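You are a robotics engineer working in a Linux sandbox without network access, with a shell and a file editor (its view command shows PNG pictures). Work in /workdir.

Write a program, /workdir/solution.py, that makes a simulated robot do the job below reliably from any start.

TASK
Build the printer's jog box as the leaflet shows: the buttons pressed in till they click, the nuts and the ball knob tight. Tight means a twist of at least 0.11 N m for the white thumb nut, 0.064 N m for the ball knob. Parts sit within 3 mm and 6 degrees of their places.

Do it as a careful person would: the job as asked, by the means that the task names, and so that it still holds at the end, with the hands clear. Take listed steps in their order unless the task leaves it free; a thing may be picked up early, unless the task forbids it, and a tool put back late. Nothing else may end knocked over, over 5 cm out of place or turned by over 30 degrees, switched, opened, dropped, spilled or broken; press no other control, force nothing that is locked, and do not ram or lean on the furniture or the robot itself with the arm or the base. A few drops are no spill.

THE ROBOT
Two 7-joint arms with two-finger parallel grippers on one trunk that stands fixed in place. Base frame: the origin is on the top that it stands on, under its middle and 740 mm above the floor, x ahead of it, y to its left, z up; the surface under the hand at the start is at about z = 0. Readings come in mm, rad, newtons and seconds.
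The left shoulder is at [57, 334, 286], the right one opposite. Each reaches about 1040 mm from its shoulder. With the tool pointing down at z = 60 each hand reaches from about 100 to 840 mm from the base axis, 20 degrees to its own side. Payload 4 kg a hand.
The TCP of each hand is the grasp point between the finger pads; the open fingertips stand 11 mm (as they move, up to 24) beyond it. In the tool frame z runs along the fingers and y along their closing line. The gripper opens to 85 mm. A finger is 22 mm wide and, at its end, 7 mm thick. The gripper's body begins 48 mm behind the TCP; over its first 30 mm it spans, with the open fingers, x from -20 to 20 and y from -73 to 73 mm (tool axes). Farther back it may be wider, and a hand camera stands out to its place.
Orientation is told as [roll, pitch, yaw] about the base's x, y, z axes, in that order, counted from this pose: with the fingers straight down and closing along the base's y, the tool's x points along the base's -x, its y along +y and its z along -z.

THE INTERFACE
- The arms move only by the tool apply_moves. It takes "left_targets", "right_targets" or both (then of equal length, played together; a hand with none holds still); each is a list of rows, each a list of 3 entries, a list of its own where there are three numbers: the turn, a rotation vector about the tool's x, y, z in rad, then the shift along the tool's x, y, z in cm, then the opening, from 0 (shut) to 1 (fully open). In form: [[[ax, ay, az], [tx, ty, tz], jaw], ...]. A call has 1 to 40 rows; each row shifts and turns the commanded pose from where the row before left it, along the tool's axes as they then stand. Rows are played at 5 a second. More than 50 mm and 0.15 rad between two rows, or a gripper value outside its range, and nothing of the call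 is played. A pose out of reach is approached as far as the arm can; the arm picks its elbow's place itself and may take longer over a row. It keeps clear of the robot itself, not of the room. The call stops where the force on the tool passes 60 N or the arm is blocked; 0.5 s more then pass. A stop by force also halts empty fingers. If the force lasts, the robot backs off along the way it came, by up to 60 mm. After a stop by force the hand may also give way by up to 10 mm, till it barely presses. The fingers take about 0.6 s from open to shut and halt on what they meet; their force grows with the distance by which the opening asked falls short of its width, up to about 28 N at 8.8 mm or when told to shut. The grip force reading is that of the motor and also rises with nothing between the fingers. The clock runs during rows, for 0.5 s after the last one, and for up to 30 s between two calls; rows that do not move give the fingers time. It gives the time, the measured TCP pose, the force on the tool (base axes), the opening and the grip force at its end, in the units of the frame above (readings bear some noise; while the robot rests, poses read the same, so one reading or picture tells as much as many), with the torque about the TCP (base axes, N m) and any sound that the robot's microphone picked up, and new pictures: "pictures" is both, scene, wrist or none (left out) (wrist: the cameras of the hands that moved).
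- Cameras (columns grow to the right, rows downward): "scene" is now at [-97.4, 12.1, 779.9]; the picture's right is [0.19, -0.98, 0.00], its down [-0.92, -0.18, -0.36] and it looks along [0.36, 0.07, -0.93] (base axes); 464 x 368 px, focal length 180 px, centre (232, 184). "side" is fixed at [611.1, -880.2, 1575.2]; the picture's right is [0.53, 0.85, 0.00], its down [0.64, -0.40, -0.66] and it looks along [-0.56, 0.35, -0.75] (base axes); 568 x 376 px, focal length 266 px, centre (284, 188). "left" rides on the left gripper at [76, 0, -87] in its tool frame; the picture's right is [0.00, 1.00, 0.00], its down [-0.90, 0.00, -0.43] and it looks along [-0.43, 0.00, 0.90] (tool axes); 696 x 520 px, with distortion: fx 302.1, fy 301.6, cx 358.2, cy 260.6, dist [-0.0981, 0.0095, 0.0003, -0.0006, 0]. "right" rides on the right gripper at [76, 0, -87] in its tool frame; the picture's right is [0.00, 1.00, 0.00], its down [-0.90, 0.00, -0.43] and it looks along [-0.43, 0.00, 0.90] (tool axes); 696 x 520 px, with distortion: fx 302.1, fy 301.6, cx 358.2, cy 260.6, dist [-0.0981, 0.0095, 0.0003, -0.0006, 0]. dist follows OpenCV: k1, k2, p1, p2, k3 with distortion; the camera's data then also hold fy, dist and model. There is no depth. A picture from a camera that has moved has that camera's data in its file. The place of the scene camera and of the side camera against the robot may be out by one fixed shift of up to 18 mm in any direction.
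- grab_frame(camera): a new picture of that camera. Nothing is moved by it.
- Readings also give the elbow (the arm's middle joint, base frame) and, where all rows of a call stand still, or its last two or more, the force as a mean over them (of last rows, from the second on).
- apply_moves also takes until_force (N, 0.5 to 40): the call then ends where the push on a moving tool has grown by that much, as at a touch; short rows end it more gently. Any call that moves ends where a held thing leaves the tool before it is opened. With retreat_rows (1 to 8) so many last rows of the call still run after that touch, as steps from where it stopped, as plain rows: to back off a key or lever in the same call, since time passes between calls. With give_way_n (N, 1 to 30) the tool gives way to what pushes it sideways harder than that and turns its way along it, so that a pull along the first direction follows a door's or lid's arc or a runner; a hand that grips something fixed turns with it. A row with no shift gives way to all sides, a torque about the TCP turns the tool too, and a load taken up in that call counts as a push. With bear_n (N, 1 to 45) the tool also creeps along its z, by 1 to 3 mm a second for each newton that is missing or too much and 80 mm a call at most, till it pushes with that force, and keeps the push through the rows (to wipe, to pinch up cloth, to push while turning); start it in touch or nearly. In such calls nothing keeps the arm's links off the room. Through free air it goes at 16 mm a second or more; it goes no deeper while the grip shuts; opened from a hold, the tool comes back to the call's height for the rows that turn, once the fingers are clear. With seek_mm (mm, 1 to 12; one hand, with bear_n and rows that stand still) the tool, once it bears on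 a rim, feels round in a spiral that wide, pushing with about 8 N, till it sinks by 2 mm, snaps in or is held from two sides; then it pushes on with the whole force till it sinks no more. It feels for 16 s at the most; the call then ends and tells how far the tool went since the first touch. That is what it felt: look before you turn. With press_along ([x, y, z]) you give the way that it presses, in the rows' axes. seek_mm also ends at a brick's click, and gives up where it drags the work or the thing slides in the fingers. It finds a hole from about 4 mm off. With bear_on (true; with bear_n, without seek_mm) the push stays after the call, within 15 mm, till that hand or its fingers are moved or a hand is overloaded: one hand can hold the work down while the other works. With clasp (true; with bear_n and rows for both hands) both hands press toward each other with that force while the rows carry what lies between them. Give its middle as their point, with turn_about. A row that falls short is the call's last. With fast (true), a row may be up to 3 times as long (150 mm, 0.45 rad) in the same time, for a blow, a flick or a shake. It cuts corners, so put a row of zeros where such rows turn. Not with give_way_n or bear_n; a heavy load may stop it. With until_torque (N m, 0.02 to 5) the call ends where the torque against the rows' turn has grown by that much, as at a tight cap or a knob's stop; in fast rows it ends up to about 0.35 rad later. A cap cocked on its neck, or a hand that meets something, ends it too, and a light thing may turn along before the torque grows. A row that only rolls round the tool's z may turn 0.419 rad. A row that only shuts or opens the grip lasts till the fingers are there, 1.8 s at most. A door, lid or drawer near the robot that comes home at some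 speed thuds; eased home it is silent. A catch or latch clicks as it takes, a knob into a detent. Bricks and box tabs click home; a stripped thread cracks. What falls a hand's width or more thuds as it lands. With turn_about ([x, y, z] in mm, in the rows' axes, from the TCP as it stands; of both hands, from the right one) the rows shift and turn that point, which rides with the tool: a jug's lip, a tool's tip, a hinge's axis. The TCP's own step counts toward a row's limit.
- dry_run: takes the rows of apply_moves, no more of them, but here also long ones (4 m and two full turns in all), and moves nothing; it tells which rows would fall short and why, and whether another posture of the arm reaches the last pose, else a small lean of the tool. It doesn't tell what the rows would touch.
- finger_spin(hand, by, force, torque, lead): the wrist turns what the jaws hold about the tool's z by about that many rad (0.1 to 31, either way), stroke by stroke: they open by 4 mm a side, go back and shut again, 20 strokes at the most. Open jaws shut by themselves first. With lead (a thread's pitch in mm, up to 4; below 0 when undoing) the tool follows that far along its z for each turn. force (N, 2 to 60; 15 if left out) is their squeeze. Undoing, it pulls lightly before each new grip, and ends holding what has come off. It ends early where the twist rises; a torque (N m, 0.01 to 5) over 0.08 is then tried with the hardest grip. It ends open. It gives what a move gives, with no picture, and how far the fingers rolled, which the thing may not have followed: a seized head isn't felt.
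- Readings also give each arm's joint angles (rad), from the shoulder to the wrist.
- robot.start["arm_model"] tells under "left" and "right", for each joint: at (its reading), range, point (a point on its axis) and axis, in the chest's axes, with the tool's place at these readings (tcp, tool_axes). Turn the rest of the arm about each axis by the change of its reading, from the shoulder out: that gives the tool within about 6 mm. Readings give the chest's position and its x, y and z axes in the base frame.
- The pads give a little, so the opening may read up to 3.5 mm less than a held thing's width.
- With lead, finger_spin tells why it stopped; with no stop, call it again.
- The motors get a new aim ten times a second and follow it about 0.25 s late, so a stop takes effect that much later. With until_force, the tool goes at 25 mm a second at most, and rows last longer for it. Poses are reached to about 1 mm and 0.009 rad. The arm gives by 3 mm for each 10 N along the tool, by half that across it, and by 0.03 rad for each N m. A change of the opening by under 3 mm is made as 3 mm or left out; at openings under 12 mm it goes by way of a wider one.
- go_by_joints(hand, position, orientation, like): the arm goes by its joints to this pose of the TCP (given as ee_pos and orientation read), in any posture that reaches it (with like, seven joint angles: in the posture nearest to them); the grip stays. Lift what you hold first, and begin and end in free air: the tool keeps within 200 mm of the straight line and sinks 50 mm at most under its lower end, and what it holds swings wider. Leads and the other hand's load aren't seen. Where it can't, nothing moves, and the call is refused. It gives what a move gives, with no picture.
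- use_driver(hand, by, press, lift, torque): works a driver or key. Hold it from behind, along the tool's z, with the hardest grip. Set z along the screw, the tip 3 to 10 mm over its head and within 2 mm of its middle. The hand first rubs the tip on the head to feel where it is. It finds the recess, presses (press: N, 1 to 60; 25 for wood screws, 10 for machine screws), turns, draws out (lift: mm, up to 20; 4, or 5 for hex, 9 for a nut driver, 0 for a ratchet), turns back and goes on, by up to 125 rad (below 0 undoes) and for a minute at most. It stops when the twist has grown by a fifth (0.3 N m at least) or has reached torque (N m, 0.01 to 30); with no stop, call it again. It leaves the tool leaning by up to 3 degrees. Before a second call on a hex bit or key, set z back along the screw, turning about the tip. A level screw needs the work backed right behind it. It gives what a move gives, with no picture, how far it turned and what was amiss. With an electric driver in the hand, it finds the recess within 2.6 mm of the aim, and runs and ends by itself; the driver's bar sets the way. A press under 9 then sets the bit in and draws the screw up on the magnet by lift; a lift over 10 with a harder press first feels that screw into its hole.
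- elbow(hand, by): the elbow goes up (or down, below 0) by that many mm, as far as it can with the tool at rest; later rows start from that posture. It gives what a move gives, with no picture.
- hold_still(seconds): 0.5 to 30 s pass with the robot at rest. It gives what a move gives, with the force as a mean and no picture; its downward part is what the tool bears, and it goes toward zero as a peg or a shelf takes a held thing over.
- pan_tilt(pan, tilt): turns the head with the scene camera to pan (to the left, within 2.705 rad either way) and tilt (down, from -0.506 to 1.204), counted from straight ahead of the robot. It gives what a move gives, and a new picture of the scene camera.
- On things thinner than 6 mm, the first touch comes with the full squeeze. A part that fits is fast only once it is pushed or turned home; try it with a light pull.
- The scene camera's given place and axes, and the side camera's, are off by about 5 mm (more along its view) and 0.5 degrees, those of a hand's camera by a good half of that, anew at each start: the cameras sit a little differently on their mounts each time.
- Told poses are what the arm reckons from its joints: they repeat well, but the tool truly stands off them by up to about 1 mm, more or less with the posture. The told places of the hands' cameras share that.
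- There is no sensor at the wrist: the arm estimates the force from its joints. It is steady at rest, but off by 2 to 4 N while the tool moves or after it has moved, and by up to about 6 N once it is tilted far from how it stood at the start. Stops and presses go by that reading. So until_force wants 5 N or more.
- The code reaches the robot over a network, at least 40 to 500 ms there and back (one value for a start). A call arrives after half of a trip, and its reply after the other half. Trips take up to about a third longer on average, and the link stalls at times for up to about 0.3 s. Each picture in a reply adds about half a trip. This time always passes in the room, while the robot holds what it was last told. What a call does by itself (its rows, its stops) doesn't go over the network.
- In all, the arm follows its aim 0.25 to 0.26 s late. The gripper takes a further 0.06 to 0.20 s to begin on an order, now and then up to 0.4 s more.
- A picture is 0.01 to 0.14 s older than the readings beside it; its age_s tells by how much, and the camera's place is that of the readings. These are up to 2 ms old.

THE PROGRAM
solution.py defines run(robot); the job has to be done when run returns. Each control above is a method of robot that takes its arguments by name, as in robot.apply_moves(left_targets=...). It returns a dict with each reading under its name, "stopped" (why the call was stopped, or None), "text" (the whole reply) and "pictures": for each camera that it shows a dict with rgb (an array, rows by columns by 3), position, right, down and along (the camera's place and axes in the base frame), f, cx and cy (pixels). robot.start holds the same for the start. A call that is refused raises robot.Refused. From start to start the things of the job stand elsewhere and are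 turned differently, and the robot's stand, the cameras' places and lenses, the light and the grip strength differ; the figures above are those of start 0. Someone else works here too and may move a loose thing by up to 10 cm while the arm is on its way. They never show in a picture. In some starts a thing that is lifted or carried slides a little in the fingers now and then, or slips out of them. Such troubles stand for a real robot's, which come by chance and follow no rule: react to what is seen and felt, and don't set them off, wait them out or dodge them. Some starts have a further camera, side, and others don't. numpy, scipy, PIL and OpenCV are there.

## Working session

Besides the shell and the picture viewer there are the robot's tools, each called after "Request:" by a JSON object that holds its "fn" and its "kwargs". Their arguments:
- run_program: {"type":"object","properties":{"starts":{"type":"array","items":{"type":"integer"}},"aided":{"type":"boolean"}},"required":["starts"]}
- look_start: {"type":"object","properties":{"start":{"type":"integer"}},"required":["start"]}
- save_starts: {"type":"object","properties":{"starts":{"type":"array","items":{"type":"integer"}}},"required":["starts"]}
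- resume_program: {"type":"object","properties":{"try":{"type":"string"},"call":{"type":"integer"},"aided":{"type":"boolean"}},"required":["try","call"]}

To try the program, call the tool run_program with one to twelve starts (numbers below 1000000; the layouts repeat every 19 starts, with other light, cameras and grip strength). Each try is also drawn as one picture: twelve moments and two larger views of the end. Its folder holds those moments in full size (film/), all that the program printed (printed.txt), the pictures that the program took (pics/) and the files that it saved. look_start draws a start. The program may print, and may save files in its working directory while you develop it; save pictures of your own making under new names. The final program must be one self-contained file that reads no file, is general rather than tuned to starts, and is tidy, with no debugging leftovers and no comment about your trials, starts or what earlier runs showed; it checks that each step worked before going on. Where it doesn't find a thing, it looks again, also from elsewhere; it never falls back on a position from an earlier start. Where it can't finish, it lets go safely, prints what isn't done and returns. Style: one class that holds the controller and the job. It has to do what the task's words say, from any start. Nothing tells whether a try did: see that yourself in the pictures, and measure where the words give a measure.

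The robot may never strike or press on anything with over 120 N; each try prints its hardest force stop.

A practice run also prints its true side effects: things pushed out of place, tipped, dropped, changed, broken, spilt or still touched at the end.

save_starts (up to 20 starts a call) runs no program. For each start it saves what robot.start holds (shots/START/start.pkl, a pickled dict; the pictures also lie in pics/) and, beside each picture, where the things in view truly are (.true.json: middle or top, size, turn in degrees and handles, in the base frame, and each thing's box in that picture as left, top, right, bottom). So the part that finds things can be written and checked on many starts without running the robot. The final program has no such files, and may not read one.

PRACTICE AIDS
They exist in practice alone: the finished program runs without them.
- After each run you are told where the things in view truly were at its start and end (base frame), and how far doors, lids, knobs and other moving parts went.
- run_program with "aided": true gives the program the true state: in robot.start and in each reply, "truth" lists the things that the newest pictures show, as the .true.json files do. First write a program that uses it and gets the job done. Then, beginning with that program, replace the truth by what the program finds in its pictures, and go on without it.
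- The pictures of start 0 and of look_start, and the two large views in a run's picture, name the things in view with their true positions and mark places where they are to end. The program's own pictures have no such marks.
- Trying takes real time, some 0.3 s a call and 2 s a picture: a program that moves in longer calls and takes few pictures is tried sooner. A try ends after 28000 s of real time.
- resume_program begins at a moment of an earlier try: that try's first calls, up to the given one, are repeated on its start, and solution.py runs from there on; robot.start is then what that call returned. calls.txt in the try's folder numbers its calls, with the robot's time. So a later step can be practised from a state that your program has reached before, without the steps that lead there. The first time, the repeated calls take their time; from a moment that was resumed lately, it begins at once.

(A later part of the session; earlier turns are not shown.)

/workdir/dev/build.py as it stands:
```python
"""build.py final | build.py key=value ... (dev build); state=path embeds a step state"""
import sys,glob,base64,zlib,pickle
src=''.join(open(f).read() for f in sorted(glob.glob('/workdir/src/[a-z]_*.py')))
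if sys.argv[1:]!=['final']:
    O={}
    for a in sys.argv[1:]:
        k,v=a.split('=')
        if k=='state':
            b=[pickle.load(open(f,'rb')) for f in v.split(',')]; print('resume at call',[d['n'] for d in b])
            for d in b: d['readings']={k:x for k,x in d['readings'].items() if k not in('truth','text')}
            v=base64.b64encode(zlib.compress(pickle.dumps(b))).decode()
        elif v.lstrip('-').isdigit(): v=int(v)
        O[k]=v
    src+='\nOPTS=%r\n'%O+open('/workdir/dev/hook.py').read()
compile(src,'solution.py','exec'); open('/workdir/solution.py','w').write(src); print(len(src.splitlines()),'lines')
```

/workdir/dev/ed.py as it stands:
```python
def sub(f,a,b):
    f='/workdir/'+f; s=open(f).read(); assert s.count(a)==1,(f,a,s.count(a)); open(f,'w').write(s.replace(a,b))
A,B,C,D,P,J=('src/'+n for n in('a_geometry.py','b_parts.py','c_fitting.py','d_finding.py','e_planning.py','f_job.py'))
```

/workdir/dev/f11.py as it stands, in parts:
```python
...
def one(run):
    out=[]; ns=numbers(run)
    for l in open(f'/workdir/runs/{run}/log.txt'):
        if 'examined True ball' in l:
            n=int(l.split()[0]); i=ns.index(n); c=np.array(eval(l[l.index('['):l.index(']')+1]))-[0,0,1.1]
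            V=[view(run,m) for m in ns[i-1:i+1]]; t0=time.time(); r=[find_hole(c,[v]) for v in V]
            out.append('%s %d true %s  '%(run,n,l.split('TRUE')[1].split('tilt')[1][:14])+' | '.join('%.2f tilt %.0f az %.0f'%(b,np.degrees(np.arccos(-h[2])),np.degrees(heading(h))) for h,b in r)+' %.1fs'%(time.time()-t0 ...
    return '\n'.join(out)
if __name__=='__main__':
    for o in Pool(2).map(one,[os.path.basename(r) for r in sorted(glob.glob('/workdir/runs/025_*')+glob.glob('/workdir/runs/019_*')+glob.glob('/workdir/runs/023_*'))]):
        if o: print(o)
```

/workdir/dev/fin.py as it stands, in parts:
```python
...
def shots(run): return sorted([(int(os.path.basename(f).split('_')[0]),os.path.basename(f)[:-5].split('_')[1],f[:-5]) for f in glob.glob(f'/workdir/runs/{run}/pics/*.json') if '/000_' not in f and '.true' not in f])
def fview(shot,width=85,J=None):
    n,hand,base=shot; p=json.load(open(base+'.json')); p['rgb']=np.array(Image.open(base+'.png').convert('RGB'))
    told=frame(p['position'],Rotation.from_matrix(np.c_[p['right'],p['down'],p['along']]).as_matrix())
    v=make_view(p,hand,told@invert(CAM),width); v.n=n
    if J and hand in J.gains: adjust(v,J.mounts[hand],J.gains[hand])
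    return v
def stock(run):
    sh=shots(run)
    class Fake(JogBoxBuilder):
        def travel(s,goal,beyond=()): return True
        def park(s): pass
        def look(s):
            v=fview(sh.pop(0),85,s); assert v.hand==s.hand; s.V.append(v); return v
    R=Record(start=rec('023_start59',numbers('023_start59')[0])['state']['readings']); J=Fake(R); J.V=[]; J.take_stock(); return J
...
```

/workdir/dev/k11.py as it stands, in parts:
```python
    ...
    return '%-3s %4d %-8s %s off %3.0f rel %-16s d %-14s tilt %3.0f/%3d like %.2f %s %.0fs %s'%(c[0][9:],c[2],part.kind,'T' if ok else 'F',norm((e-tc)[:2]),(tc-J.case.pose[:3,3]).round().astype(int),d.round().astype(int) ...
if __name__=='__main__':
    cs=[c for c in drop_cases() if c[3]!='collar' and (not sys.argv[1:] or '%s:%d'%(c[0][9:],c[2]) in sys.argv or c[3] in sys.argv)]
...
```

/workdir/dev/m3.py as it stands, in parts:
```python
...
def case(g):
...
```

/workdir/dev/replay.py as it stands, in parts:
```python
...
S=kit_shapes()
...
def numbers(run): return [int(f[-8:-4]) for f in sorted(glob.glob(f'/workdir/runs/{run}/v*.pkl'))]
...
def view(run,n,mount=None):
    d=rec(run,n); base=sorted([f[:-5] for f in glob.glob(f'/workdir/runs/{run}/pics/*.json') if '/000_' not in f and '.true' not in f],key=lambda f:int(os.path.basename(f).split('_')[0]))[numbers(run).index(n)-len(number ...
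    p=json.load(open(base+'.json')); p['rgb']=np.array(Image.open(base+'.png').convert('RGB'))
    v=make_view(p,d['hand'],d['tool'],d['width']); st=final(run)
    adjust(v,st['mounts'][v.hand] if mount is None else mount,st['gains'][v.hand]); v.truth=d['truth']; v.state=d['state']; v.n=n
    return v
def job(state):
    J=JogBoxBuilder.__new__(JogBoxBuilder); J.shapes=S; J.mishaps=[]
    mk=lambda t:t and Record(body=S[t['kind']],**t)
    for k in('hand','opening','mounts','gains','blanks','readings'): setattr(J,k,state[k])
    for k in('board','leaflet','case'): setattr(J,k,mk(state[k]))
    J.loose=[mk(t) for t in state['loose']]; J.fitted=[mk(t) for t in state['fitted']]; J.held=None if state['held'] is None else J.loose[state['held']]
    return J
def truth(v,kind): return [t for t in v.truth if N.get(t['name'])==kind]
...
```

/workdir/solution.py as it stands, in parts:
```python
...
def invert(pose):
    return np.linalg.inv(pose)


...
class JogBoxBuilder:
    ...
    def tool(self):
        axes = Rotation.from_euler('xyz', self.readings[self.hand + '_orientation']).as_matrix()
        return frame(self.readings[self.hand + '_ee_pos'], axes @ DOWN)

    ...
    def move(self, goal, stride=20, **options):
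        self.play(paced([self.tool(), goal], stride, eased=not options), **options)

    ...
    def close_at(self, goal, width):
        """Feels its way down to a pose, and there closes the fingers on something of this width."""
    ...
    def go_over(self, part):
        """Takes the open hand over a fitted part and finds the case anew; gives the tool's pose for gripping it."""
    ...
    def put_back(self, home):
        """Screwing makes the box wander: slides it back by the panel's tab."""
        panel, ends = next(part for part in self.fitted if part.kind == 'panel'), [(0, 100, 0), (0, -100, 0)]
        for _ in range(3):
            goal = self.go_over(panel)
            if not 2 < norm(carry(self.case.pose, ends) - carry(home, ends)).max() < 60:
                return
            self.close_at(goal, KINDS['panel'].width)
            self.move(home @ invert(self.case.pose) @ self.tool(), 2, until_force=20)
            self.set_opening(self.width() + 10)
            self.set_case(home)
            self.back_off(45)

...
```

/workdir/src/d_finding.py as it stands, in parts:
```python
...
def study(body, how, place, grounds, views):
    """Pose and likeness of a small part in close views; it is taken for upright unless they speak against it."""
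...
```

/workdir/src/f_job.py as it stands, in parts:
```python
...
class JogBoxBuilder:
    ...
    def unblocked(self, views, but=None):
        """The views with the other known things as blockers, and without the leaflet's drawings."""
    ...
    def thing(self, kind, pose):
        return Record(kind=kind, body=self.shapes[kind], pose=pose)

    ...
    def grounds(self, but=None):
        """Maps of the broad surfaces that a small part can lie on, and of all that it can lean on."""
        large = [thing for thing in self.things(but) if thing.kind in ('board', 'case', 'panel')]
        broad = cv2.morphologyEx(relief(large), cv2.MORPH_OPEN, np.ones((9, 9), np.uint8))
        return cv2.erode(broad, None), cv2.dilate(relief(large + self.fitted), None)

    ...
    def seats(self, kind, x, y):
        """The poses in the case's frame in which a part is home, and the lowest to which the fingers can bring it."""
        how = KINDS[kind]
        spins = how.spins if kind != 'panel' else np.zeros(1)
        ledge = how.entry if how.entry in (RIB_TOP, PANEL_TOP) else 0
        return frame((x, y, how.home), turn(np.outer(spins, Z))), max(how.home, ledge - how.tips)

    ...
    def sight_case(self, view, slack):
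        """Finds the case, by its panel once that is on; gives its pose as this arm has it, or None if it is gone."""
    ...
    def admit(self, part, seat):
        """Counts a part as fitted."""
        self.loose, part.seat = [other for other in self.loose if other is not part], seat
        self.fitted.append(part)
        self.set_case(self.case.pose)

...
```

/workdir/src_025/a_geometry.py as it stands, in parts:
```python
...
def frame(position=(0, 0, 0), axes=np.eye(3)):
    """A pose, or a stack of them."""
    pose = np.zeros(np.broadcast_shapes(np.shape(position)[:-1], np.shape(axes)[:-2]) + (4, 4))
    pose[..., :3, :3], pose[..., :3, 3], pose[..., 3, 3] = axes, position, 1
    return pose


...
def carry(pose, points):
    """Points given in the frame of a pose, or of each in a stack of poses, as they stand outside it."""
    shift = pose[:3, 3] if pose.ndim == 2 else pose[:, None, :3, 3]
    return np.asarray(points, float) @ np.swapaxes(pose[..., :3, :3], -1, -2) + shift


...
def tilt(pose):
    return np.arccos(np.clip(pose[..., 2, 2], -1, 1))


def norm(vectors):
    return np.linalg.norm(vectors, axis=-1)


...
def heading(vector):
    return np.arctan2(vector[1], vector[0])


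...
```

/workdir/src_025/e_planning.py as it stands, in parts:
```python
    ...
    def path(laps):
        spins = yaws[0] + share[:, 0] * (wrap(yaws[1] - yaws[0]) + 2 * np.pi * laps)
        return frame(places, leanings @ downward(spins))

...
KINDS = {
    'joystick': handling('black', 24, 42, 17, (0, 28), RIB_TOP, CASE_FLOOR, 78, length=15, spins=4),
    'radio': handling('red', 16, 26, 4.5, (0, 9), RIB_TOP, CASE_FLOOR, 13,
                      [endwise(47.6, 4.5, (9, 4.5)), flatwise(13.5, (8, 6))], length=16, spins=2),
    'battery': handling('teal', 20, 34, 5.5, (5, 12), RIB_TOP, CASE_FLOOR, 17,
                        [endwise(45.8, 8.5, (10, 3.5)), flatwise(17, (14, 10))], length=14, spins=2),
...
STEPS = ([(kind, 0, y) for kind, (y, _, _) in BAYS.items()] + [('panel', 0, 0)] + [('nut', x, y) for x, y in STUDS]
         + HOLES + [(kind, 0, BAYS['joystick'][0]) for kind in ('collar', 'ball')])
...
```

```bash
cd /workdir/dev; cat > g9.py <<'E'
"""regression of study() on examine views of aided runs"""
from replay import *
import re
from multiprocessing import Pool
def cases():
    out=[]
    for run in sorted(os.path.basename(p) for p in glob.glob('/workdir/runs/023_*')+glob.glob('/workdir/runs/025_*')):
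        ns=numbers(run)
        for l in open(f'/workdir/runs/{run}/log.txt'):
            m=re.match(r'\s*(\d+) .* examined (\w+) ([a-z ]+) \[([^\]]*)\].*TRUE d\S+ \S+ \S+ tilt (\d+)',l)
            if m and m[3] not in('panel','ball'):
                n=int(m[1]); i=ns.index(n); out.append((run,tuple(ns[i-1:i+1]),m[3],np.array(eval(m[4])),int(m[5])))
    return out
def one(c):
    run,ns,kind,at,_=c
    vs=[view(run,n) for n in ns]; J=job(vs[-1].state); T=truth(vs[-1],kind)
    if not T: return ''
    t=min(T,key=lambda t:norm(at[:2]-t['centre'][:2])); part=min(J.loose,key=lambda p:norm(carry(p.pose,p.body.middle)[:2]-at[:2]))
    b=S[kind]; g=J.grounds(); pl=np.array(t['centre'])+[2,-2,0]
    pose,sc=study(b,KINDS[kind],pl,g,J.unblocked(vs,but=part))
    d=carry(pose,(b.corners.min(0)+b.corners.max(0))/2)-t['centre']; tl=np.degrees(tilt(pose))
    bad=abs(tl-t['tilt'])>6 or (t["tilt"]<3)!=(tl<0.1) or norm(d[:2])>2.5
    return '%-12s %3d %-13s d%-18s tilt %3.0f/%3d like %.2f %s'%(run,ns[-1],kind,np.round(d,1).tolist(),tl,t['tilt'],sc,'<<<' if bad else '')
if __name__=='__main__':
    cs=cases(); cs=[c for c in cs if c[4]>3 or c[2] in('nut','collar')]+[c for c in cs if c[4]<=3 and c[2] not in('nut','collar')][::4]; print(len(cs),flush=True)
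    for l in Pool(2).imap(one,cs): print(l,flush=True)
E
time timeout 170 python g9.py
```

```text
77
023_start59   63 radio         d[0.8, 0.0, 0.9]    tilt  10/ 10 like 0.53 
023_start59  241 nut           d[1.1, 0.0, 0.2]    tilt   0/  0 like 0.33 
023_start59  288 nut           d[1.1, 0.3, 0.2]    tilt   0/  0 like 0.34 
023_start59  308 nut           d[0.5, 0.1, -0.3]   tilt   0/  0 like 0.34 
023_start59  643 collar        d[-0.3, -0.6, 0.2]  tilt   0/  0 like 0.71 
023_start60   60 radio         d[1.4, 0.3, 0.4]    tilt  25/ 26 like 0.41 
023_start60  126 battery       d[1.5, 0.3, -0.1]   tilt  14/ 14 like 0.36 
023_start66   60 radio         d[-0.6, -0.6, -0.3] tilt  12/ 12 like 0.41 
023_start66  259 nut           d[-0.1, -0.4, 1.2]  tilt   0/  0 like 0.28 
023_start66  279 nut           d[0.1, -0.2, 0.7]   tilt   0/  0 like 0.28 
023_start66  329 nut           d[-0.5, -0.5, 0.8]  tilt   0/  0 like 0.32 
023_start66  535 black button  d[-0.4, 0.1, -0.2]  tilt  84/ 84 like 0.44 
023_start66  631 collar        d[-0.3, 0.5, 0.0]   tilt   0/  0 like 0.69 
023_start67  273 nut           d[0.3, 0.7, 0.5]    tilt   0/  0 like 0.34 
023_start67  325 nut           d[0.3, 0.9, 0.6]    tilt   0/  0 like 0.34 
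023_start67  521 black button  d[0.2, -0.5, -0.4]  tilt  83/ 84 like 0.43 
023_start67  647 collar        d[0.7, 0.1, -0.1]   tilt   0/  0 like 0.69 
023_start68  290 nut           d[0.3, 0.2, 0.0]    tilt   0/  0 like 0.28 
023_start68  338 nut           d[-0.2, 0.6, 0.0]   tilt   0/  0 like 0.30 
023_start68  480 yellow button d[0.1, -1.7, 0.4]   tilt  84/ 84 like 0.40 
023_start68  668 collar        d[0.3, -0.7, 0.7]   tilt  28/ 27 like 0.59 
023_start68  688 collar        d[0.0, -1.4, 0.9]   tilt   0/  0 like 0.69 
023_start69   60 radio         d[-0.4, -0.7, 0.4]  tilt  16/ 17 like 0.46 
023_start69  116 battery       d[0.3, -0.4, 0.1]   tilt  11/ 10 like 0.45 
023_start70  119 battery       d[-0.2, -0.0, 0.1]  tilt  10/  9 like 0.36 
023_start70  248 nut           d[-0.3, 0.2, 0.5]   tilt   0/  0 like 0.34 
023_start70  297 nut           d[0.1, 0.9, 0.1]    tilt   0/  0 like 0.27 
023_start70  544 stop button   d[0.1, 1.3, 0.2]    tilt  84/ 83 like 0.40 
023_start70  592 collar        d[0.1, 0.9, -0.1]   tilt   0/  0 like 0.71 
023_start72  124 battery       d[0.2, -1.2, 0.5]   tilt  20/ 20 like 0.41 
023_start74   60 radio         d[-0.0, -0.3, 0.7]  tilt  11/ 11 like 0.42 
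023_start74  221 nut           d[-0.2, -0.3, 0.1]  tilt   0/  0 like 0.30 
023_start74  274 nut           d[-0.2, -0.1, -0.0] tilt   0/  0 like 0.30 
023_start74  595 collar        d[-1.0, -0.5, -0.5] tilt   0/  0 like 0.59 
025_start66   62 collar        d[-0.1, 0.8, 0.1]   tilt   0/  0 like 0.71 
025_start66   85 collar        d[-0.8, 0.7, -0.2]  tilt   0/  0 like 0.65 
025_start66  109 collar        d[-0.3, 0.6, -0.2]  tilt  90/ 90 like 0.63 
025_start66  115 collar        d[-0.3, 0.4, 0.1]   tilt  89/ 90 like 0.61 
025_start66  138 collar        d[-0.2, 0.9, 0.2]   tilt   0/  0 like 0.73 
025_start67   61 collar        d[0.6, 1.2, 0.5]    tilt   0/  0 like 0.72 
025_start67   82 collar        d[0.4, 0.5, 0.5]    tilt   0/  0 like 0.74 
025_start67  105 collar        d[-0.1, 0.6, 0.4]   tilt  90/ 90 like 0.57 
025_start67  130 collar        d[-0.1, 0.5, -0.2]  tilt 180/180 like 0.37 
025_start67  151 collar        d[0.3, 0.1, 0.2]    tilt  90/ 90 like 0.54 
025_start67  171 collar        d[0.6, 0.2, 0.4]    tilt   0/  0 like 0.70 
025_start70   62 collar        d[0.1, 1.0, -0.3]   tilt   0/  0 like 0.66 
025_start70   81 collar        d[0.4, 1.1, 0.3]    tilt   0/  0 like 0.77 
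025_start70  104 collar        d[-0.2, 0.8, 0.1]   tilt  90/ 90 like 0.58 
025_start70  123 collar        d[-0.2, 0.6, -0.2]  tilt 178/180 like 0.56 
025_start70  148 collar        d[-0.7, 0.3, 0.1]   tilt  90/ 90 like 0.63 
025_start70  173 collar        d[0.6, 1.2, 0.4]    tilt   0/  0 like 0.68 
025_start74   62 collar        d[-0.1, -0.1, -0.3] tilt   0/  0 like 0.70 
025_start74   85 collar        d[-0.6, -0.1, -0.1] tilt   0/  0 like 0.76 
025_start74  111 collar        d[-1.0, 0.0, 0.3]   tilt  90/ 90 like 0.61 
025_start74  131 collar        d[-0.5, 0.6, -0.3]  tilt 179/180 like 0.57 
023_start59   86 radio         d[0.9, 0.2, 0.1]    tilt   0/  0 like 0.57 
023_start59  403 green button  d[1.3, 0.0, 0.3]    tilt   0/  0 like 0.52 
023_start59  551 stop button   d[1.6, -0.1, -0.0]  tilt   0/  0 like 0.55 
023_start60  196 joystick      d[0.9, -0.5, -0.5]  tilt   0/  0 like 0.56 
023_start64   61 radio         d[-0.2, 0.4, 0.1]   tilt   0/  0 like 0.63 
023_start64  196 joystick      d[-0.4, -0.0, -0.1] tilt   0/  0 like 0.50 
023_start66  375 white button  d[0.0, -0.3, 0.5]   tilt   0/  0 like 0.46 
023_start66  502 black button  d[-0.5, -0.3, 0.6]  tilt   0/  0 like 0.56 
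023_start67   85 radio         d[0.0, 0.8, 1.1]    tilt   0/  0 like 0.66 
023_start67  203 joystick      d[0.3, 0.9, 0.4]    tilt   0/  0 like 0.45 
023_start67  490 black button  d[0.4, 1.1, 1.1]    tilt   0/  0 like 0.60 
023_start68   60 radio         d[-0.0, 0.2, 0.5]   tilt   0/  0 like 0.61 
023_start68  397 white button  d[0.7, 0.1, 1.2]    tilt   0/  0 like 0.32 
023_start68  581 black button  d[0.3, -1.0, 0.7]   tilt   0/  0 like 0.57 
023_start69  178 joystick      d[-0.2, -0.2, -0.2] tilt   0/  0 like 0.61 
023_start70  175 joystick      d[-0.3, 0.1, 0.8]   tilt   0/  0 like 0.51 
023_start70  460 black button  d[-0.3, 1.0, 0.6]   tilt   0/  0 like 0.54 
023_start71   89 radio         d[-0.3, -0.1, 0.4]  tilt   0/  0 like 0.62 
023_start72   60 radio         d[-0.0, -1.1, 1.4]  tilt   0/  0 like 0.63 
023_start74   82 radio         d[-1.1, 0.9, 0.9]   tilt   0/  0 like 0.43 
023_start74  374 green button  d[-0.1, -0.2, 0.6]  tilt   0/  0 like 0.62 
023_start74  502 black button  d[-0.4, 0.7, 0.3]   tilt   0/  0 like 0.64 
real	2m32.069s
user	4m53.435s
sys	0m3.450s
```

```bash
cd /workdir; python dev/build.py final; awk 'length>120' solution.py | wc -l; python -m pyflakes solution.py 2>&1 | head; cp solution.py dev/final_026.py; nohup sh -c 'for i in $(seq 1 220); do echo $(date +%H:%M) $(free -m | sed -n 2p); sleep 60; done' > /tmp/mem.log 2>&1 &
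head -30 solution.py
```

```text
1877 lines
0
python3.13: No module named pyflakes
"""Builds the printer's jog box with two arms and their hand cameras.

Lengths are in mm and angles in rad. A pose is a 4 x 4 matrix in the base frame.
"""
import contextlib
import itertools
from types import SimpleNamespace as Record

import cv2
import numpy as np
from scipy.spatial.transform import Rotation, Slerp

X, Y, Z = np.eye(3)
GOLDEN = (np.sqrt(5) - 1) / 2
YAWS = np.arange(12) * np.pi / 6


# ---------------------------------------------------------------- poses

def frame(position=(0, 0, 0), axes=np.eye(3)):
    """A pose, or a stack of them."""
    pose = np.zeros(np.broadcast_shapes(np.shape(position)[:-1], np.shape(axes)[:-2]) + (4, 4))
    pose[..., :3, :3], pose[..., :3, 3], pose[..., 3, 3] = axes, position, 1
    return pose


def turn(vector):
    return Rotation.from_rotvec(vector).as_matrix()
```

Request:
{"fn": "run_program", "kwargs": {"starts": [112,113,114,115,116]}}

```text
start 112: the program ran to its end; ended at 1801 s after 801 calls; force stops 0; side effects: none; picture: runs/026_start112/film.png
truly, at the start (base frame, mm): joystick unit middle [108.0, 149.0, 39.0], turned -161.0 degrees; battery block middle [280.0, 159.0, 17.0], turned -118.0 degrees; radio module middle [177.0, 357.0, 11.0], turned -31.0 degrees; button panel middle [407.0, 250.0, 33.0], turned -90.0 degrees; dust collar middle [518.0, -230.0, 6.0], turned -50.0 degrees; white thumb nut middle [430.0, -204.0, 15.0], turned 105.0 degrees; white thumb nut middle [480.0, -15.0, 15.0], turned 2.0 degrees; ball knob middle [451.0, -340.0, 23.0], turned 66.0 degrees; white push button middle [293.0, -179.0, 22.0], turned -71.0 degrees; black push button middle [268.0, -441.0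, 14.0], turned 176.0 degrees; stop button middle [340.0, -315.0, 28.0], turned -43.0 degrees; jog box leaflet middle [621.0, 37.0, 133.0], turned -92.0 degrees; jog box case middle [340.0, 0.0, 36.0], turned -90.0 degrees; jog box parts board middle [340.0, 0.0, 10.0], turned -90.0 degrees
truly, at the end (base frame, mm): joystick unit middle [341.0, 61.0, 51.0], turned 177.0 degrees; button panel middle [340.0, 1.0, 66.0], turned -91.0 degrees; dust collar middle [341.0, 61.0, 65.0], turned 66.0 degrees; white thumb nut middle [291.0, 98.0, 66.0], turned -43.0 degrees; white thumb nut middle [389.0, -96.0, 66.0], turned -148.0 degrees; ball knob middle [341.0, 61.0, 99.0], turned -32.0 degrees; white push button middle [306.0, 1.0, 55.0], turned -57.0 degrees; green push button middle [305.0, -40.0, 55.0], turned 110.0 degrees; yellow push button middle [305.0, -81.0, 55.0], turned -124.0 degrees; black push button middle [353.0, -40.0, 55.0], turned 161.0 degrees; yellow cloth middle [310.0, -631.0, 21.0], its own corners [[252.0, -695.0, 1.0], [227.0, -628.0, 1.0], [382.0, -640.0, 1.0], [358.0, -745.0, 2.0]], 24% lying open; purple filament reel middle [625.0, -712.0, 99.0], turned -40.0 degrees; yellow filament reel middle [630.0, -720.0, 33.0], turned -90.0 degrees; printed cone middle [660.0, 580.0, 35.0], turned -90.0 degrees; trial print middle [680.0, 500.0, 45.0], turned -76.0 degrees; teal filament reel middle [630.0, 745.0, 33.0], turned -70.0 degrees
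radio: the part slipped out of the fingers

start 113: the program ran to its end; ended at 1713 s after 744 calls; force stops 0; side effects: none; picture: runs/026_start113/film.png
truly, at the start (base frame, mm): joystick unit middle [50.0, 233.0, 39.0], turned -18.0 degrees; battery block middle [184.0, 301.0, 17.0], turned 28.0 degrees; radio module middle [192.0, 441.0, 11.0], turned -21.0 degrees; button panel middle [357.0, 300.0, 33.0], turned -90.0 degrees; dust collar middle [431.0, -293.0, 14.0], turned 12.0 degrees; white thumb nut middle [407.0, -75.0, 15.0], turned 157.0 degrees; white thumb nut middle [425.0, -169.0, 15.0], turned -136.0 degrees; ball knob middle [378.0, -233.0, 23.0], turned 19.0 degrees; white push button middle [215.0, -335.0, 13.0], turned -152.0 degrees; green push button middle [156.0, -310.0, 22.0], turned 123.0 degrees; yellow push button middle [221.0, -175.0, 22.0], turned 117.0 degrees; black push button middle [297.0, -334.0, 14.0], turned -121.0 degrees; black push button middle [282.0, -227.0, 22.0], turned -130.0 degrees; jog box leaflet middle [569.0, 53.0, 133.0], turned -94.0 degrees; jog box case middle [290.0, 50.0, 36.0], turned -90.0 degrees; jog box parts board middle [290.0, 50.0, 10.0], turned -90.0 degrees
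truly, at the end (base frame, mm): joystick unit middle [291.0, 112.0, 51.0], turned -3.0 degrees; battery block middle [290.0, 45.0, 21.0], turned 89.0 degrees; button panel middle [289.0, 53.0, 66.0], turned -91.0 degrees; white thumb nut middle [339.0, -45.0, 66.0], turned 25.0 degrees; white thumb nut middle [241.0, 149.0, 66.0], turned 69.0 degrees; ball knob middle [291.0, 112.0, 99.0], turned -81.0 degrees; white push button middle [255.0, 53.0, 55.0], turned 94.0 degrees; green push button middle [255.0, 12.0, 55.0], turned -124.0 degrees; yellow push button middle [254.0, -29.0, 55.0], turned -177.0 degrees; black push button middle [302.0, -30.0, 55.0], turned -125.0 degrees; black push button middle [302.0, 11.0, 55.0], turned -49.0 degrees; stop button middle [303.0, 54.0, 61.0], turned 58.0 degrees; yellow cloth middle [259.0, -581.0, 21.0], its own corners [[202.0, -645.0, 1.0], [177.0, -578.0, 1.0], [332.0, -590.0, 1.0], [308.0, -695.0, 2.0]], 24% lying open; purple filament reel middle [575.0, -662.0, 99.0], turned -40.0 degrees; yellow filament reel middle [580.0, -670.0, 33.0], turned -90.0 degrees; trial print middle [630.0, 550.0, 45.0], turned -76.0 degrees

start 114: the program ran to its end; ended at 1717 s after 785 calls; force stops 0; side effects: none; picture: runs/026_start114/film.png
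truly, at the start (base frame, mm): joystick unit middle [267.0, 335.0, 47.0], turned 73.0 degrees; battery block middle [206.0, 297.0, 17.0], turned -177.0 degrees; radio module middle [155.0, 425.0, 7.0], turned -7.0 degrees; button panel middle [407.0, 350.0, 33.0], turned -90.0 degrees; dust collar middle [462.0, -331.0, 6.0], turned -13.0 degrees; white thumb nut middle [408.0, -74.0, 15.0], turned 68.0 degrees; white thumb nut middle [452.0, -90.0, 15.0], turned 29.0 degrees; ball knob middle [501.0, -203.0, 15.0], turned 121.0 degrees; white push button middle [144.0, -44.0, 14.0], turned -134.0 degrees; green push button middle [296.0, -309.0, 14.0], turned -59.0 degrees; yellow push button middle [293.0, -135.0, 22.0], turned -49.0 degrees; black push button middle [170.0, -134.0, 14.0], turned -116.0 degrees; black push button middle [62.0, -104.0, 14.0], turned -149.0 degrees; stop button middle [254.0, -218.0, 28.0], turned 22.0 degrees; jog box case middle [340.0, 100.0, 36.0], turned -90.0 degrees; jog box parts board middle [340.0, 100.0, 10.0], turned -90.0 degrees
truly, at the end (base frame, mm): joystick unit middle [341.0, 161.0, 51.0], turned -2.0 degrees; battery block middle [340.0, 93.0, 21.0], turned 90.0 degrees; button panel middle [341.0, 101.0, 66.0], turned -90.0 degrees; white thumb nut middle [390.0, 5.0, 66.0], turned -63.0 degrees; white thumb nut middle [290.0, 197.0, 66.0], turned -109.0 degrees; ball knob middle [341.0, 161.0, 99.0], turned 8.0 degrees; white push button middle [307.0, 101.0, 55.0], turned -75.0 degrees; green push button middle [306.0, 60.0, 55.0], turned -11.0 degrees; yellow push button middle [306.0, 19.0, 55.0], turned -29.0 degrees; black push button middle [354.0, 60.0, 55.0], turned -3.0 degrees; black push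 button middle [354.0, 19.0, 55.0], turned -56.0 degrees; stop button middle [355.0, 103.0, 61.0], turned 57.0 degrees; yellow cloth middle [309.0, -531.0, 21.0], its own corners [[252.0, -595.0, 1.0], [227.0, -528.0, 1.0], [382.0, -540.0, 1.0], [358.0, -645.0, 2.0]], 24% lying open; purple filament reel middle [625.0, -612.0, 99.0], turned -40.0 degrees; yellow filament reel middle [630.0, -620.0, 33.0], turned -90.0 degrees; trial print middle [680.0, 600.0, 45.0], turned -76.0 degrees

start 115: the program ran to its end; ended at 1823 s after 739 calls; force stops 0; side effects: none; picture: runs/026_start115/film.png
truly, at the start (base frame, mm): joystick unit middle [290.0, 375.0, 47.0], turned 28.0 degrees; battery block middle [186.0, 307.0, 14.0], turned -87.0 degrees; radio module middle [159.0, 426.0, 7.0], turned 157.0 degrees; button panel middle [407.0, 350.0, 33.0], turned -90.0 degrees; dust collar middle [396.0, -291.0, 6.0], turned -46.0 degrees; white thumb nut middle [497.0, -91.0, 9.0], turned 164.0 degrees; white thumb nut middle [465.0, 122.0, 15.0], turned 171.0 degrees; ball knob middle [576.0, -224.0, 15.0], turned 121.0 degrees; white push button middle [303.0, -220.0, 22.0], turned 159.0 degrees; green push button middle [134.0, -42.0, 14.0], turned -173.0 degrees; yellow push button middle [296.0, -50.0, 22.0], turned 2.0 degrees; black push button middle [365.0, -167.0, 22.0], turned -8.0 degrees; black push button middle [322.0, -114.0, 22.0], turned -148.0 degrees; stop button middle [50.0, -192.0, 20.0], turned -15.0 degrees; jog box case middle [340.0, 100.0, 36.0], turned -90.0 degrees; jog box parts board middle [340.0, 100.0, 10.0], turned -90.0 degrees
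truly, at the end (base frame, mm): joystick unit middle [341.0, 161.0, 51.0], turned -2.0 degrees; battery block middle [340.0, 93.0, 21.0], turned -91.0 degrees; button panel middle [340.0, 101.0, 66.0], turned -90.0 degrees; white thumb nut middle [290.0, 197.0, 66.0], turned 18.0 degrees; white thumb nut middle [390.0, 4.0, 66.0], turned 12.0 degrees; ball knob middle [341.0, 161.0, 99.0], turned 31.0 degrees; white push button middle [306.0, 101.0, 55.0], turned -150.0 degrees; green push button middle [306.0, 60.0, 55.0], turned 56.0 degrees; yellow push button middle [306.0, 19.0, 55.0], turned 26.0 degrees; black push button middle [354.0, 18.0, 55.0], turned 70.0 degrees; black push button middle [354.0, 59.0, 55.0], turned -124.0 degrees; stop button middle [354.0, 102.0, 61.0], turned 65.0 degrees; yellow cloth middle [309.0, -531.0, 21.0], its own corners [[252.0, -595.0, 1.0], [227.0, -528.0, 1.0], [382.0, -540.0, 1.0], [358.0, -645.0, 2.0]], 24% lying open; purple filament reel middle [625.0, -612.0, 99.0], turned -40.0 degrees; yellow filament reel middle [630.0, -620.0, 33.0], turned -90.0 degrees; trial print middle [680.0, 600.0, 45.0], turned -76.0 degrees
radio: the part is no longer there

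start 116: the program ran to its end; ended at 1432 s after 640 calls; force stops 0; side effects: none; picture: runs/026_start116/film.png
truly, at the start (base frame, mm): joystick unit middle [102.0, 180.0, 39.0], turned -114.0 degrees; battery block middle [210.0, 265.0, 17.0], turned -180.0 degrees; radio module middle [209.0, 439.0, 11.0], turned 154.0 degrees; button panel middle [407.0, 300.0, 33.0], turned -90.0 degrees; dust collar middle [469.0, -370.0, 6.0], turned 141.0 degrees; white thumb nut middle [473.0, -82.0, 15.0], turned -85.0 degrees; white thumb nut middle [473.0, 28.0, 15.0], turned 85.0 degrees; ball knob middle [464.0, -203.0, 23.0], turned 162.0 degrees; white push button middle [60.0, -128.0, 14.0], turned -41.0 degrees; green push button middle [238.0, -119.0, 22.0], turned 142.0 degrees; yellow push button middle [211.0, -292.0, 22.0], turned -137.0 degrees; black push button middle [167.0, -85.0, 14.0], turned 116.0 degrees; black push button middle [271.0, -305.0, 22.0], turned -151.0 degrees; stop button middle [211.0, -170.0, 28.0], turned -168.0 degrees; jog box case middle [340.0, 50.0, 36.0], turned -90.0 degrees; jog box parts board middle [340.0, 50.0, 10.0], turned -90.0 degrees
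truly, at the end (base frame, mm): joystick unit middle [338.0, 109.0, 51.0], turned 179.0 degrees; battery block middle [339.0, 41.0, 21.0], turned 90.0 degrees; button panel middle [339.0, 49.0, 66.0], turned -90.0 degrees; dust collar middle [338.0, 109.0, 65.0], turned -136.0 degrees; white thumb nut middle [287.0, 144.0, 66.0], turned 66.0 degrees; white thumb nut middle [391.0, -47.0, 66.0], turned -62.0 degrees; ball knob middle [338.0, 109.0, 99.0], turned 71.0 degrees; white push button middle [305.0, 49.0, 55.0], turned 13.0 degrees; green push button middle [306.0, 8.0, 55.0], turned 177.0 degrees; yellow push button middle [306.0, -33.0, 55.0], turned -109.0 degrees; black push button middle [354.0, 8.0, 55.0], turned -149.0 degrees; black push button middle [354.0, -33.0, 55.0], turned -137.0 degrees; stop button middle [353.0, 51.0, 61.0], turned -119.0 degrees; yellow cloth middle [309.0, -581.0, 21.0], its own corners [[252.0, -645.0, 1.0], [227.0, -578.0, 1.0], [382.0, -590.0, 1.0], [358.0, -695.0, 2.0]], 24% lying open; purple filament reel middle [625.0, -662.0, 99.0], turned -40.0 degrees; yellow filament reel middle [630.0, -670.0, 33.0], turned -90.0 degrees
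```

```bash
cd /workdir; awk '{print $1,$4}' /tmp/mem.log | tr '\n' ' '; for s in 112 113 114 115 116; do echo; echo == $s; cat runs/026_start$s/printed.txt; ls runs/026_start$s | tr '\n' ' '; done; ls runs/026_start112/film
```

```text
18:16 370 18:17 372 18:18 660 18:19 1226 18:20 1423 18:21 1378 18:22 1405 18:23 1358 18:24 1364 18:25 1345 18:26 1378 18:27 1379 18:28 1336 18:29 1345 18:30 1349 18:31 1349 18:32 1355 18:33 1359 18:34 1365 18:35 1368 18:36 1370 18:37 1375 18:38 1375 18:39 1370 18:40 1373 18:41 1372 18:42 1373 18:43 1374 18:44 1365 18:45 1386 18:46 1389 18:47 1390 18:48 1392 18:49 1399 18:50 1396 18:51 1335 18:52 1363 18:53 1370 18:54 1370 18:55 1366 18:56 1388 18:57 1388 18:58 1387 18:59 1387 19:00 1387 19:01 1178 19:02 1179 19:03 1174 19:04 1169 19:05 1165 19:06 1165 19:07 1166 19:08 1155 19:09 1003 19:10 794 19:11 554 19:12 548 19:13 346 19:14 351 
== 112
radio: the part slipped out of the fingers
calls.txt film film.png pics printed.txt solution.py 
== 113
calls.txt film film.png pics printed.txt solution.py 
== 114
calls.txt film film.png pics printed.txt solution.py 
== 115
radio: the part is no longer there
calls.txt film film.png pics printed.txt solution.py 
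== 116
calls.txt film film.png pics printed.txt solution.py 00_0s.png
01_49s.png
02_78s.png
03_150s.png
04_200s.png
05_363s.png
06_454s.png
07_637s.png
08_875s.png
09_1298s.png
10_1517s.png
11_1801s.png
```

View /workdir/runs/026_start112/film.png

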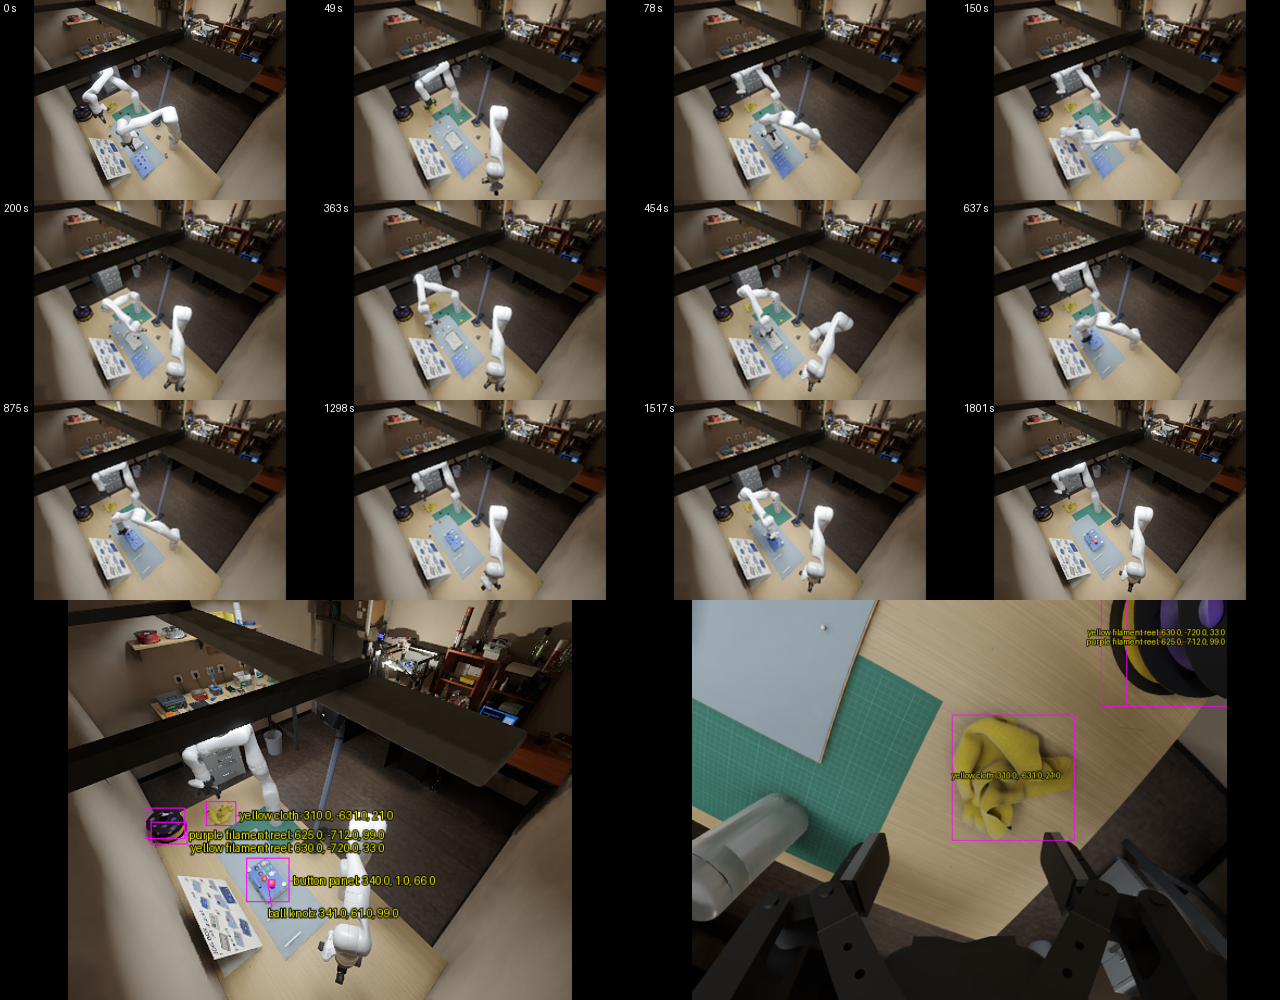

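```bash
cd /workdir; rm -f /tmp/a.png; cat > dev/endpics.py <<'E'
import sys,glob,os
from PIL import Image
rows=[]
for r in sys.argv[1:]:
    P=sorted([f for f in glob.glob(f'/workdir/runs/{r}/pics/*.png')],key=lambda f:int(os.path.basename(f).split('_')[0]))
    rows.append([P[-1],P[-5]])
im=Image.new('RGB',(len(rows)*400,600))
for i,r in enumerate(rows):
    for j,f in enumerate(r): im.paste(Image.open(f).rotate(180).resize((400,300),Image.LANCZOS),(i*400,j*300))
im.save('/tmp/a.png')
E
python dev/endpics.py 026_start112 026_start113 026_start114 026_start115 026_start116; tail -5 runs/026_start112/calls.txt | cut -c1-250; for s in 112 113 114 115 116; do echo $s $(grep -c finger_spin runs/026_start$s/calls.txt) $(grep -c -i 'snap\|heard' runs/026_start$s/calls.txt) $(grep -c 'torque asked' runs/026_start$s/calls.txt); done
```

```text
797 1793.1 s apply_moves
798 1794.1 s apply_moves
799 1795.7 s apply_moves
800 1796.0 s dry_run
801 1800.8 s apply_moves
112 9 0 0
113 9 0 0
114 8 0 0
115 9 0 0
116 9 0 0
```

View /tmp/a.png

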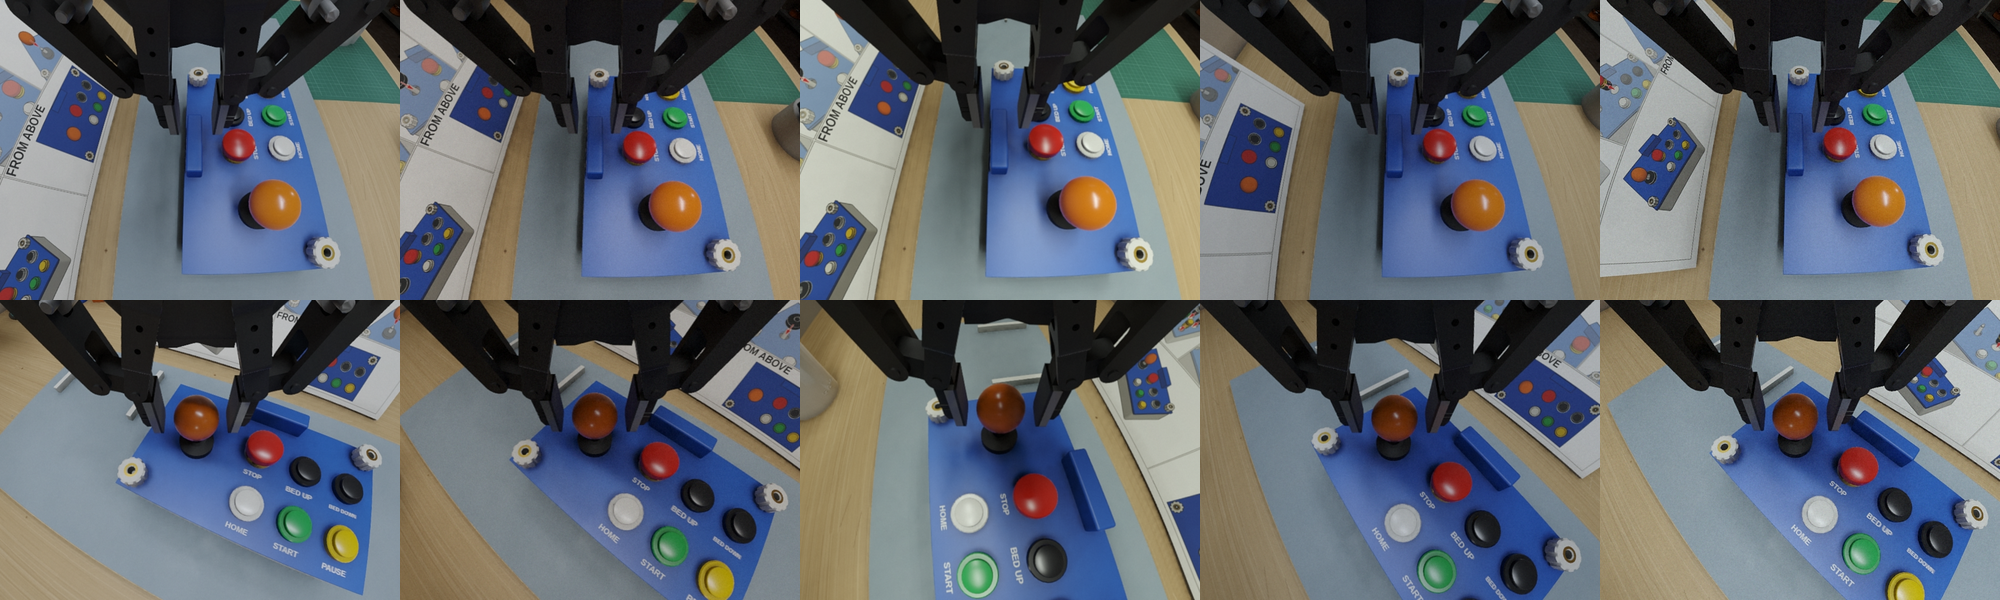

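```bash
cd /workdir/dev; cat fin.py; for s in 112 113 114 115 116; do echo $s; tail -42 ../runs/026_start$s/calls.txt | awk '{printf "%s ", substr($4,1,3)}'; echo; ls ../runs/026_start$s/pics | grep png | sort -n | tail -5 | tr '\n' ' '; echo; done
```

```text
"""replay of pictures from a FINAL-build run (no state dumps)"""
from replay import *
CAM=frame((76.4,0.5,-86.7),Rotation.from_matrix([[0,-.9026,-.4305],[1,0,0],[0,-.4305,.9026]]).as_matrix())
def shots(run): return sorted([(int(os.path.basename(f).split('_')[0]),os.path.basename(f)[:-5].split('_')[1],f[:-5]) for f in glob.glob(f'/workdir/runs/{run}/pics/*.json') if '/000_' not in f and '.true' not in f])
def fview(shot,width=85,J=None):
    n,hand,base=shot; p=json.load(open(base+'.json')); p['rgb']=np.array(Image.open(base+'.png').convert('RGB'))
    told=frame(p['position'],Rotation.from_matrix(np.c_[p['right'],p['down'],p['along']]).as_matrix())
    v=make_view(p,hand,told@invert(CAM),width); v.n=n
    if J and hand in J.gains: adjust(v,J.mounts[hand],J.gains[hand])
    return v
def stock(run):
    sh=shots(run)
    class Fake(JogBoxBuilder):
        def travel(s,goal,beyond=()): return True
        def park(s): pass
        def look(s):
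            v=fview(sh.pop(0),85,s); assert v.hand==s.hand; s.V.append(v); return v
    R=Record(start=rec('023_start59',numbers('023_start59')[0])['state']['readings']); J=Fake(R); J.V=[]; J.take_stock(); return J
def desc(t):
    return '%s %s tilt %.0f yaw %.1f'%(t.kind,carry(t.pose,box(t.body)).round(1),np.degrees(tilt(t.pose)),np.degrees(heading(t.pose[:3,0])))
112
app app app app dry app gra app app app app app app app app app dry app gra app app app app app app app app dry app gra app app app app app app app app app app dry app 
801_right.png 809_right.png 817_right.png 829_right.png 840_right.png 
113
app app gra app app app app app dry app gra app app app app app app app dry app gra app app app app app app app app app app dry app gra app app app app app app dry app 
747_right.png 757_right.png 765_right.png 775_right.png 788_right.png 
114
app app app app app dry app gra app app app app app app app app app app dry app gra app app app app app app app app app app dry app gra app app app app app app dry app 
784_right.png 795_right.png 803_right.png 816_right.png 829_right.png 
115
fin gra app app app app app fin gra app app app app app fin app app app gra app app app app app dry app gra app app app app app app app app app app dry app gra dry app 
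754_right.png 762_right.png 772_right.png 780_right.png 793_right.png 
116
app fin app app app gra app app app app app dry app gra app app app app app app app app app app dry app gra app app app app app app app app app app dry app gra dry app 
643_right.png 654_right.png 662_right.png 675_right.png 689_right.png 
```

```bash
cd /workdir/dev; cat > f13.py <<'E'
from fin import *
from multiprocessing import Pool
def one(run):
    J=stock(run); out=[run+' home %s %.2f'%(J.case.pose[:2,3].round(1),np.degrees(heading(J.case.pose[:3,0])))]
    for k,x,y in STEPS:
        p=next((t for t in J.loose if t.kind==k),None) or J.thing(k,frame()); J.admit(p,J.seats(k,x,y)[0][0])
    J.loose=[]
    for sh in shots(run)[-4:]:
        v=fview(sh,30,J); c=J.sight_case(v,5); out.append('  %d %s %s %.2f'%(sh[0],sh[1],c is not None and c[:2,3].round(1),np.degrees(heading(J.case.pose[:3,0]))))
    return '\n'.join(out)
for o in Pool(2).imap(one,sys.argv[1:]): print(o,flush=True)
E
time timeout 150 python f13.py 026_start113 026_start116 026_start114 026_start112
```

```text
026_start113 home [290.2  49.7] -0.06
  757 right [289.9  53.2] -1.29
  765 right [290.   52.7] -1.31
  775 right [289.7  52.4] -1.14
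  788 right [289.6  52.2] -1.09
026_start116 home [340.2  49.8] 0.50
  654 right [339.6  55.6] -3.61
  662 right [340.2  55.9] -3.60
  675 right [339.9  50.9] -0.44
  689 right [339.4  50.2] 0.32
026_start114 home [340.1 100.3] 0.27
  795 right [345.9  99.9] -1.04
  803 right [346.1 100.8] -1.16
  816 right [341.6 101.4] -0.36
  829 right [341.3 101.4] -0.55
026_start112 home [ 3.394e+02 -3.000e-01] -0.23
  809 right [338.2   4.1] -0.91
  817 right [338.3   3.5] -0.90
  829 right [339.5   2.6] -0.82
  840 right [340.8   1. ] -0.84
real	1m21.462s
user	2m34.462s
sys	0m2.761s
```

```bash
cd /workdir/dev; python - <<'E'
from ed import *
sub(J,'''        """Screwing makes the box wander: slides it back by the panel's tab."""
        panel, ends = next(part for part in self.fitted if part.kind == 'panel'), [(0, 100, 0), (0, -100, 0)]
        for _ in range(3):
            goal = self.go_over(panel)
            if not 2 < norm(carry(self.case.pose, ends) - carry(home, ends)).max() < 60:
                return
            self.close_at(goal, KINDS['panel'].width)
            self.move(home @ invert(self.case.pose) @ self.tool(), 2, until_force=20)
''','''        """Screwing makes the box wander: slides it back by the panel's tab, aiming farther where it falls short."""
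        panel = next(part for part in self.fitted if part.kind == 'panel')
        ends, aim = [(0, 100, 0), (0, -100, 0)], None
        for _ in range(5):
            goal = self.go_over(panel)
            if not 1.5 < norm(carry(self.case.pose, ends) - carry(home, ends)).max() < 60:
                return
            aim = home if aim is None else home @ invert(self.case.pose) @ aim
            self.close_at(goal, KINDS['panel'].width)
            self.move(aim @ invert(self.case.pose) @ self.tool(), 2, until_force=20)
''')
E
cd ..; python dev/build.py final; awk 'length>120' solution.py | wc -l; diff solution.py dev/final_026.py; cp solution.py dev/final_027.py
```

```text
1879 lines
0
1837,1840c1837,1839
<         """Screwing makes the box wander: slides it back by the panel's tab, aiming farther where it falls short."""
<         panel = next(part for part in self.fitted if part.kind == 'panel')
<         ends, aim = [(0, 100, 0), (0, -100, 0)], None
<         for _ in range(5):
---
>         """Screwing makes the box wander: slides it back by the panel's tab."""
>         panel, ends = next(part for part in self.fitted if part.kind == 'panel'), [(0, 100, 0), (0, -100, 0)]
>         for _ in range(3):
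1842c1841
<             if not 1.5 < norm(carry(self.case.pose, ends) - carry(home, ends)).max() < 60:
---
>             if not 2 < norm(carry(self.case.pose, ends) - carry(home, ends)).max() < 60:
1844d1842
<             aim = home if aim is None else home @ invert(self.case.pose) @ aim
1846c1844
<             self.move(aim @ invert(self.case.pose) @ self.tool(), 2, until_force=20)
---
>             self.move(home @ invert(self.case.pose) @ self.tool(), 2, until_force=20)
```

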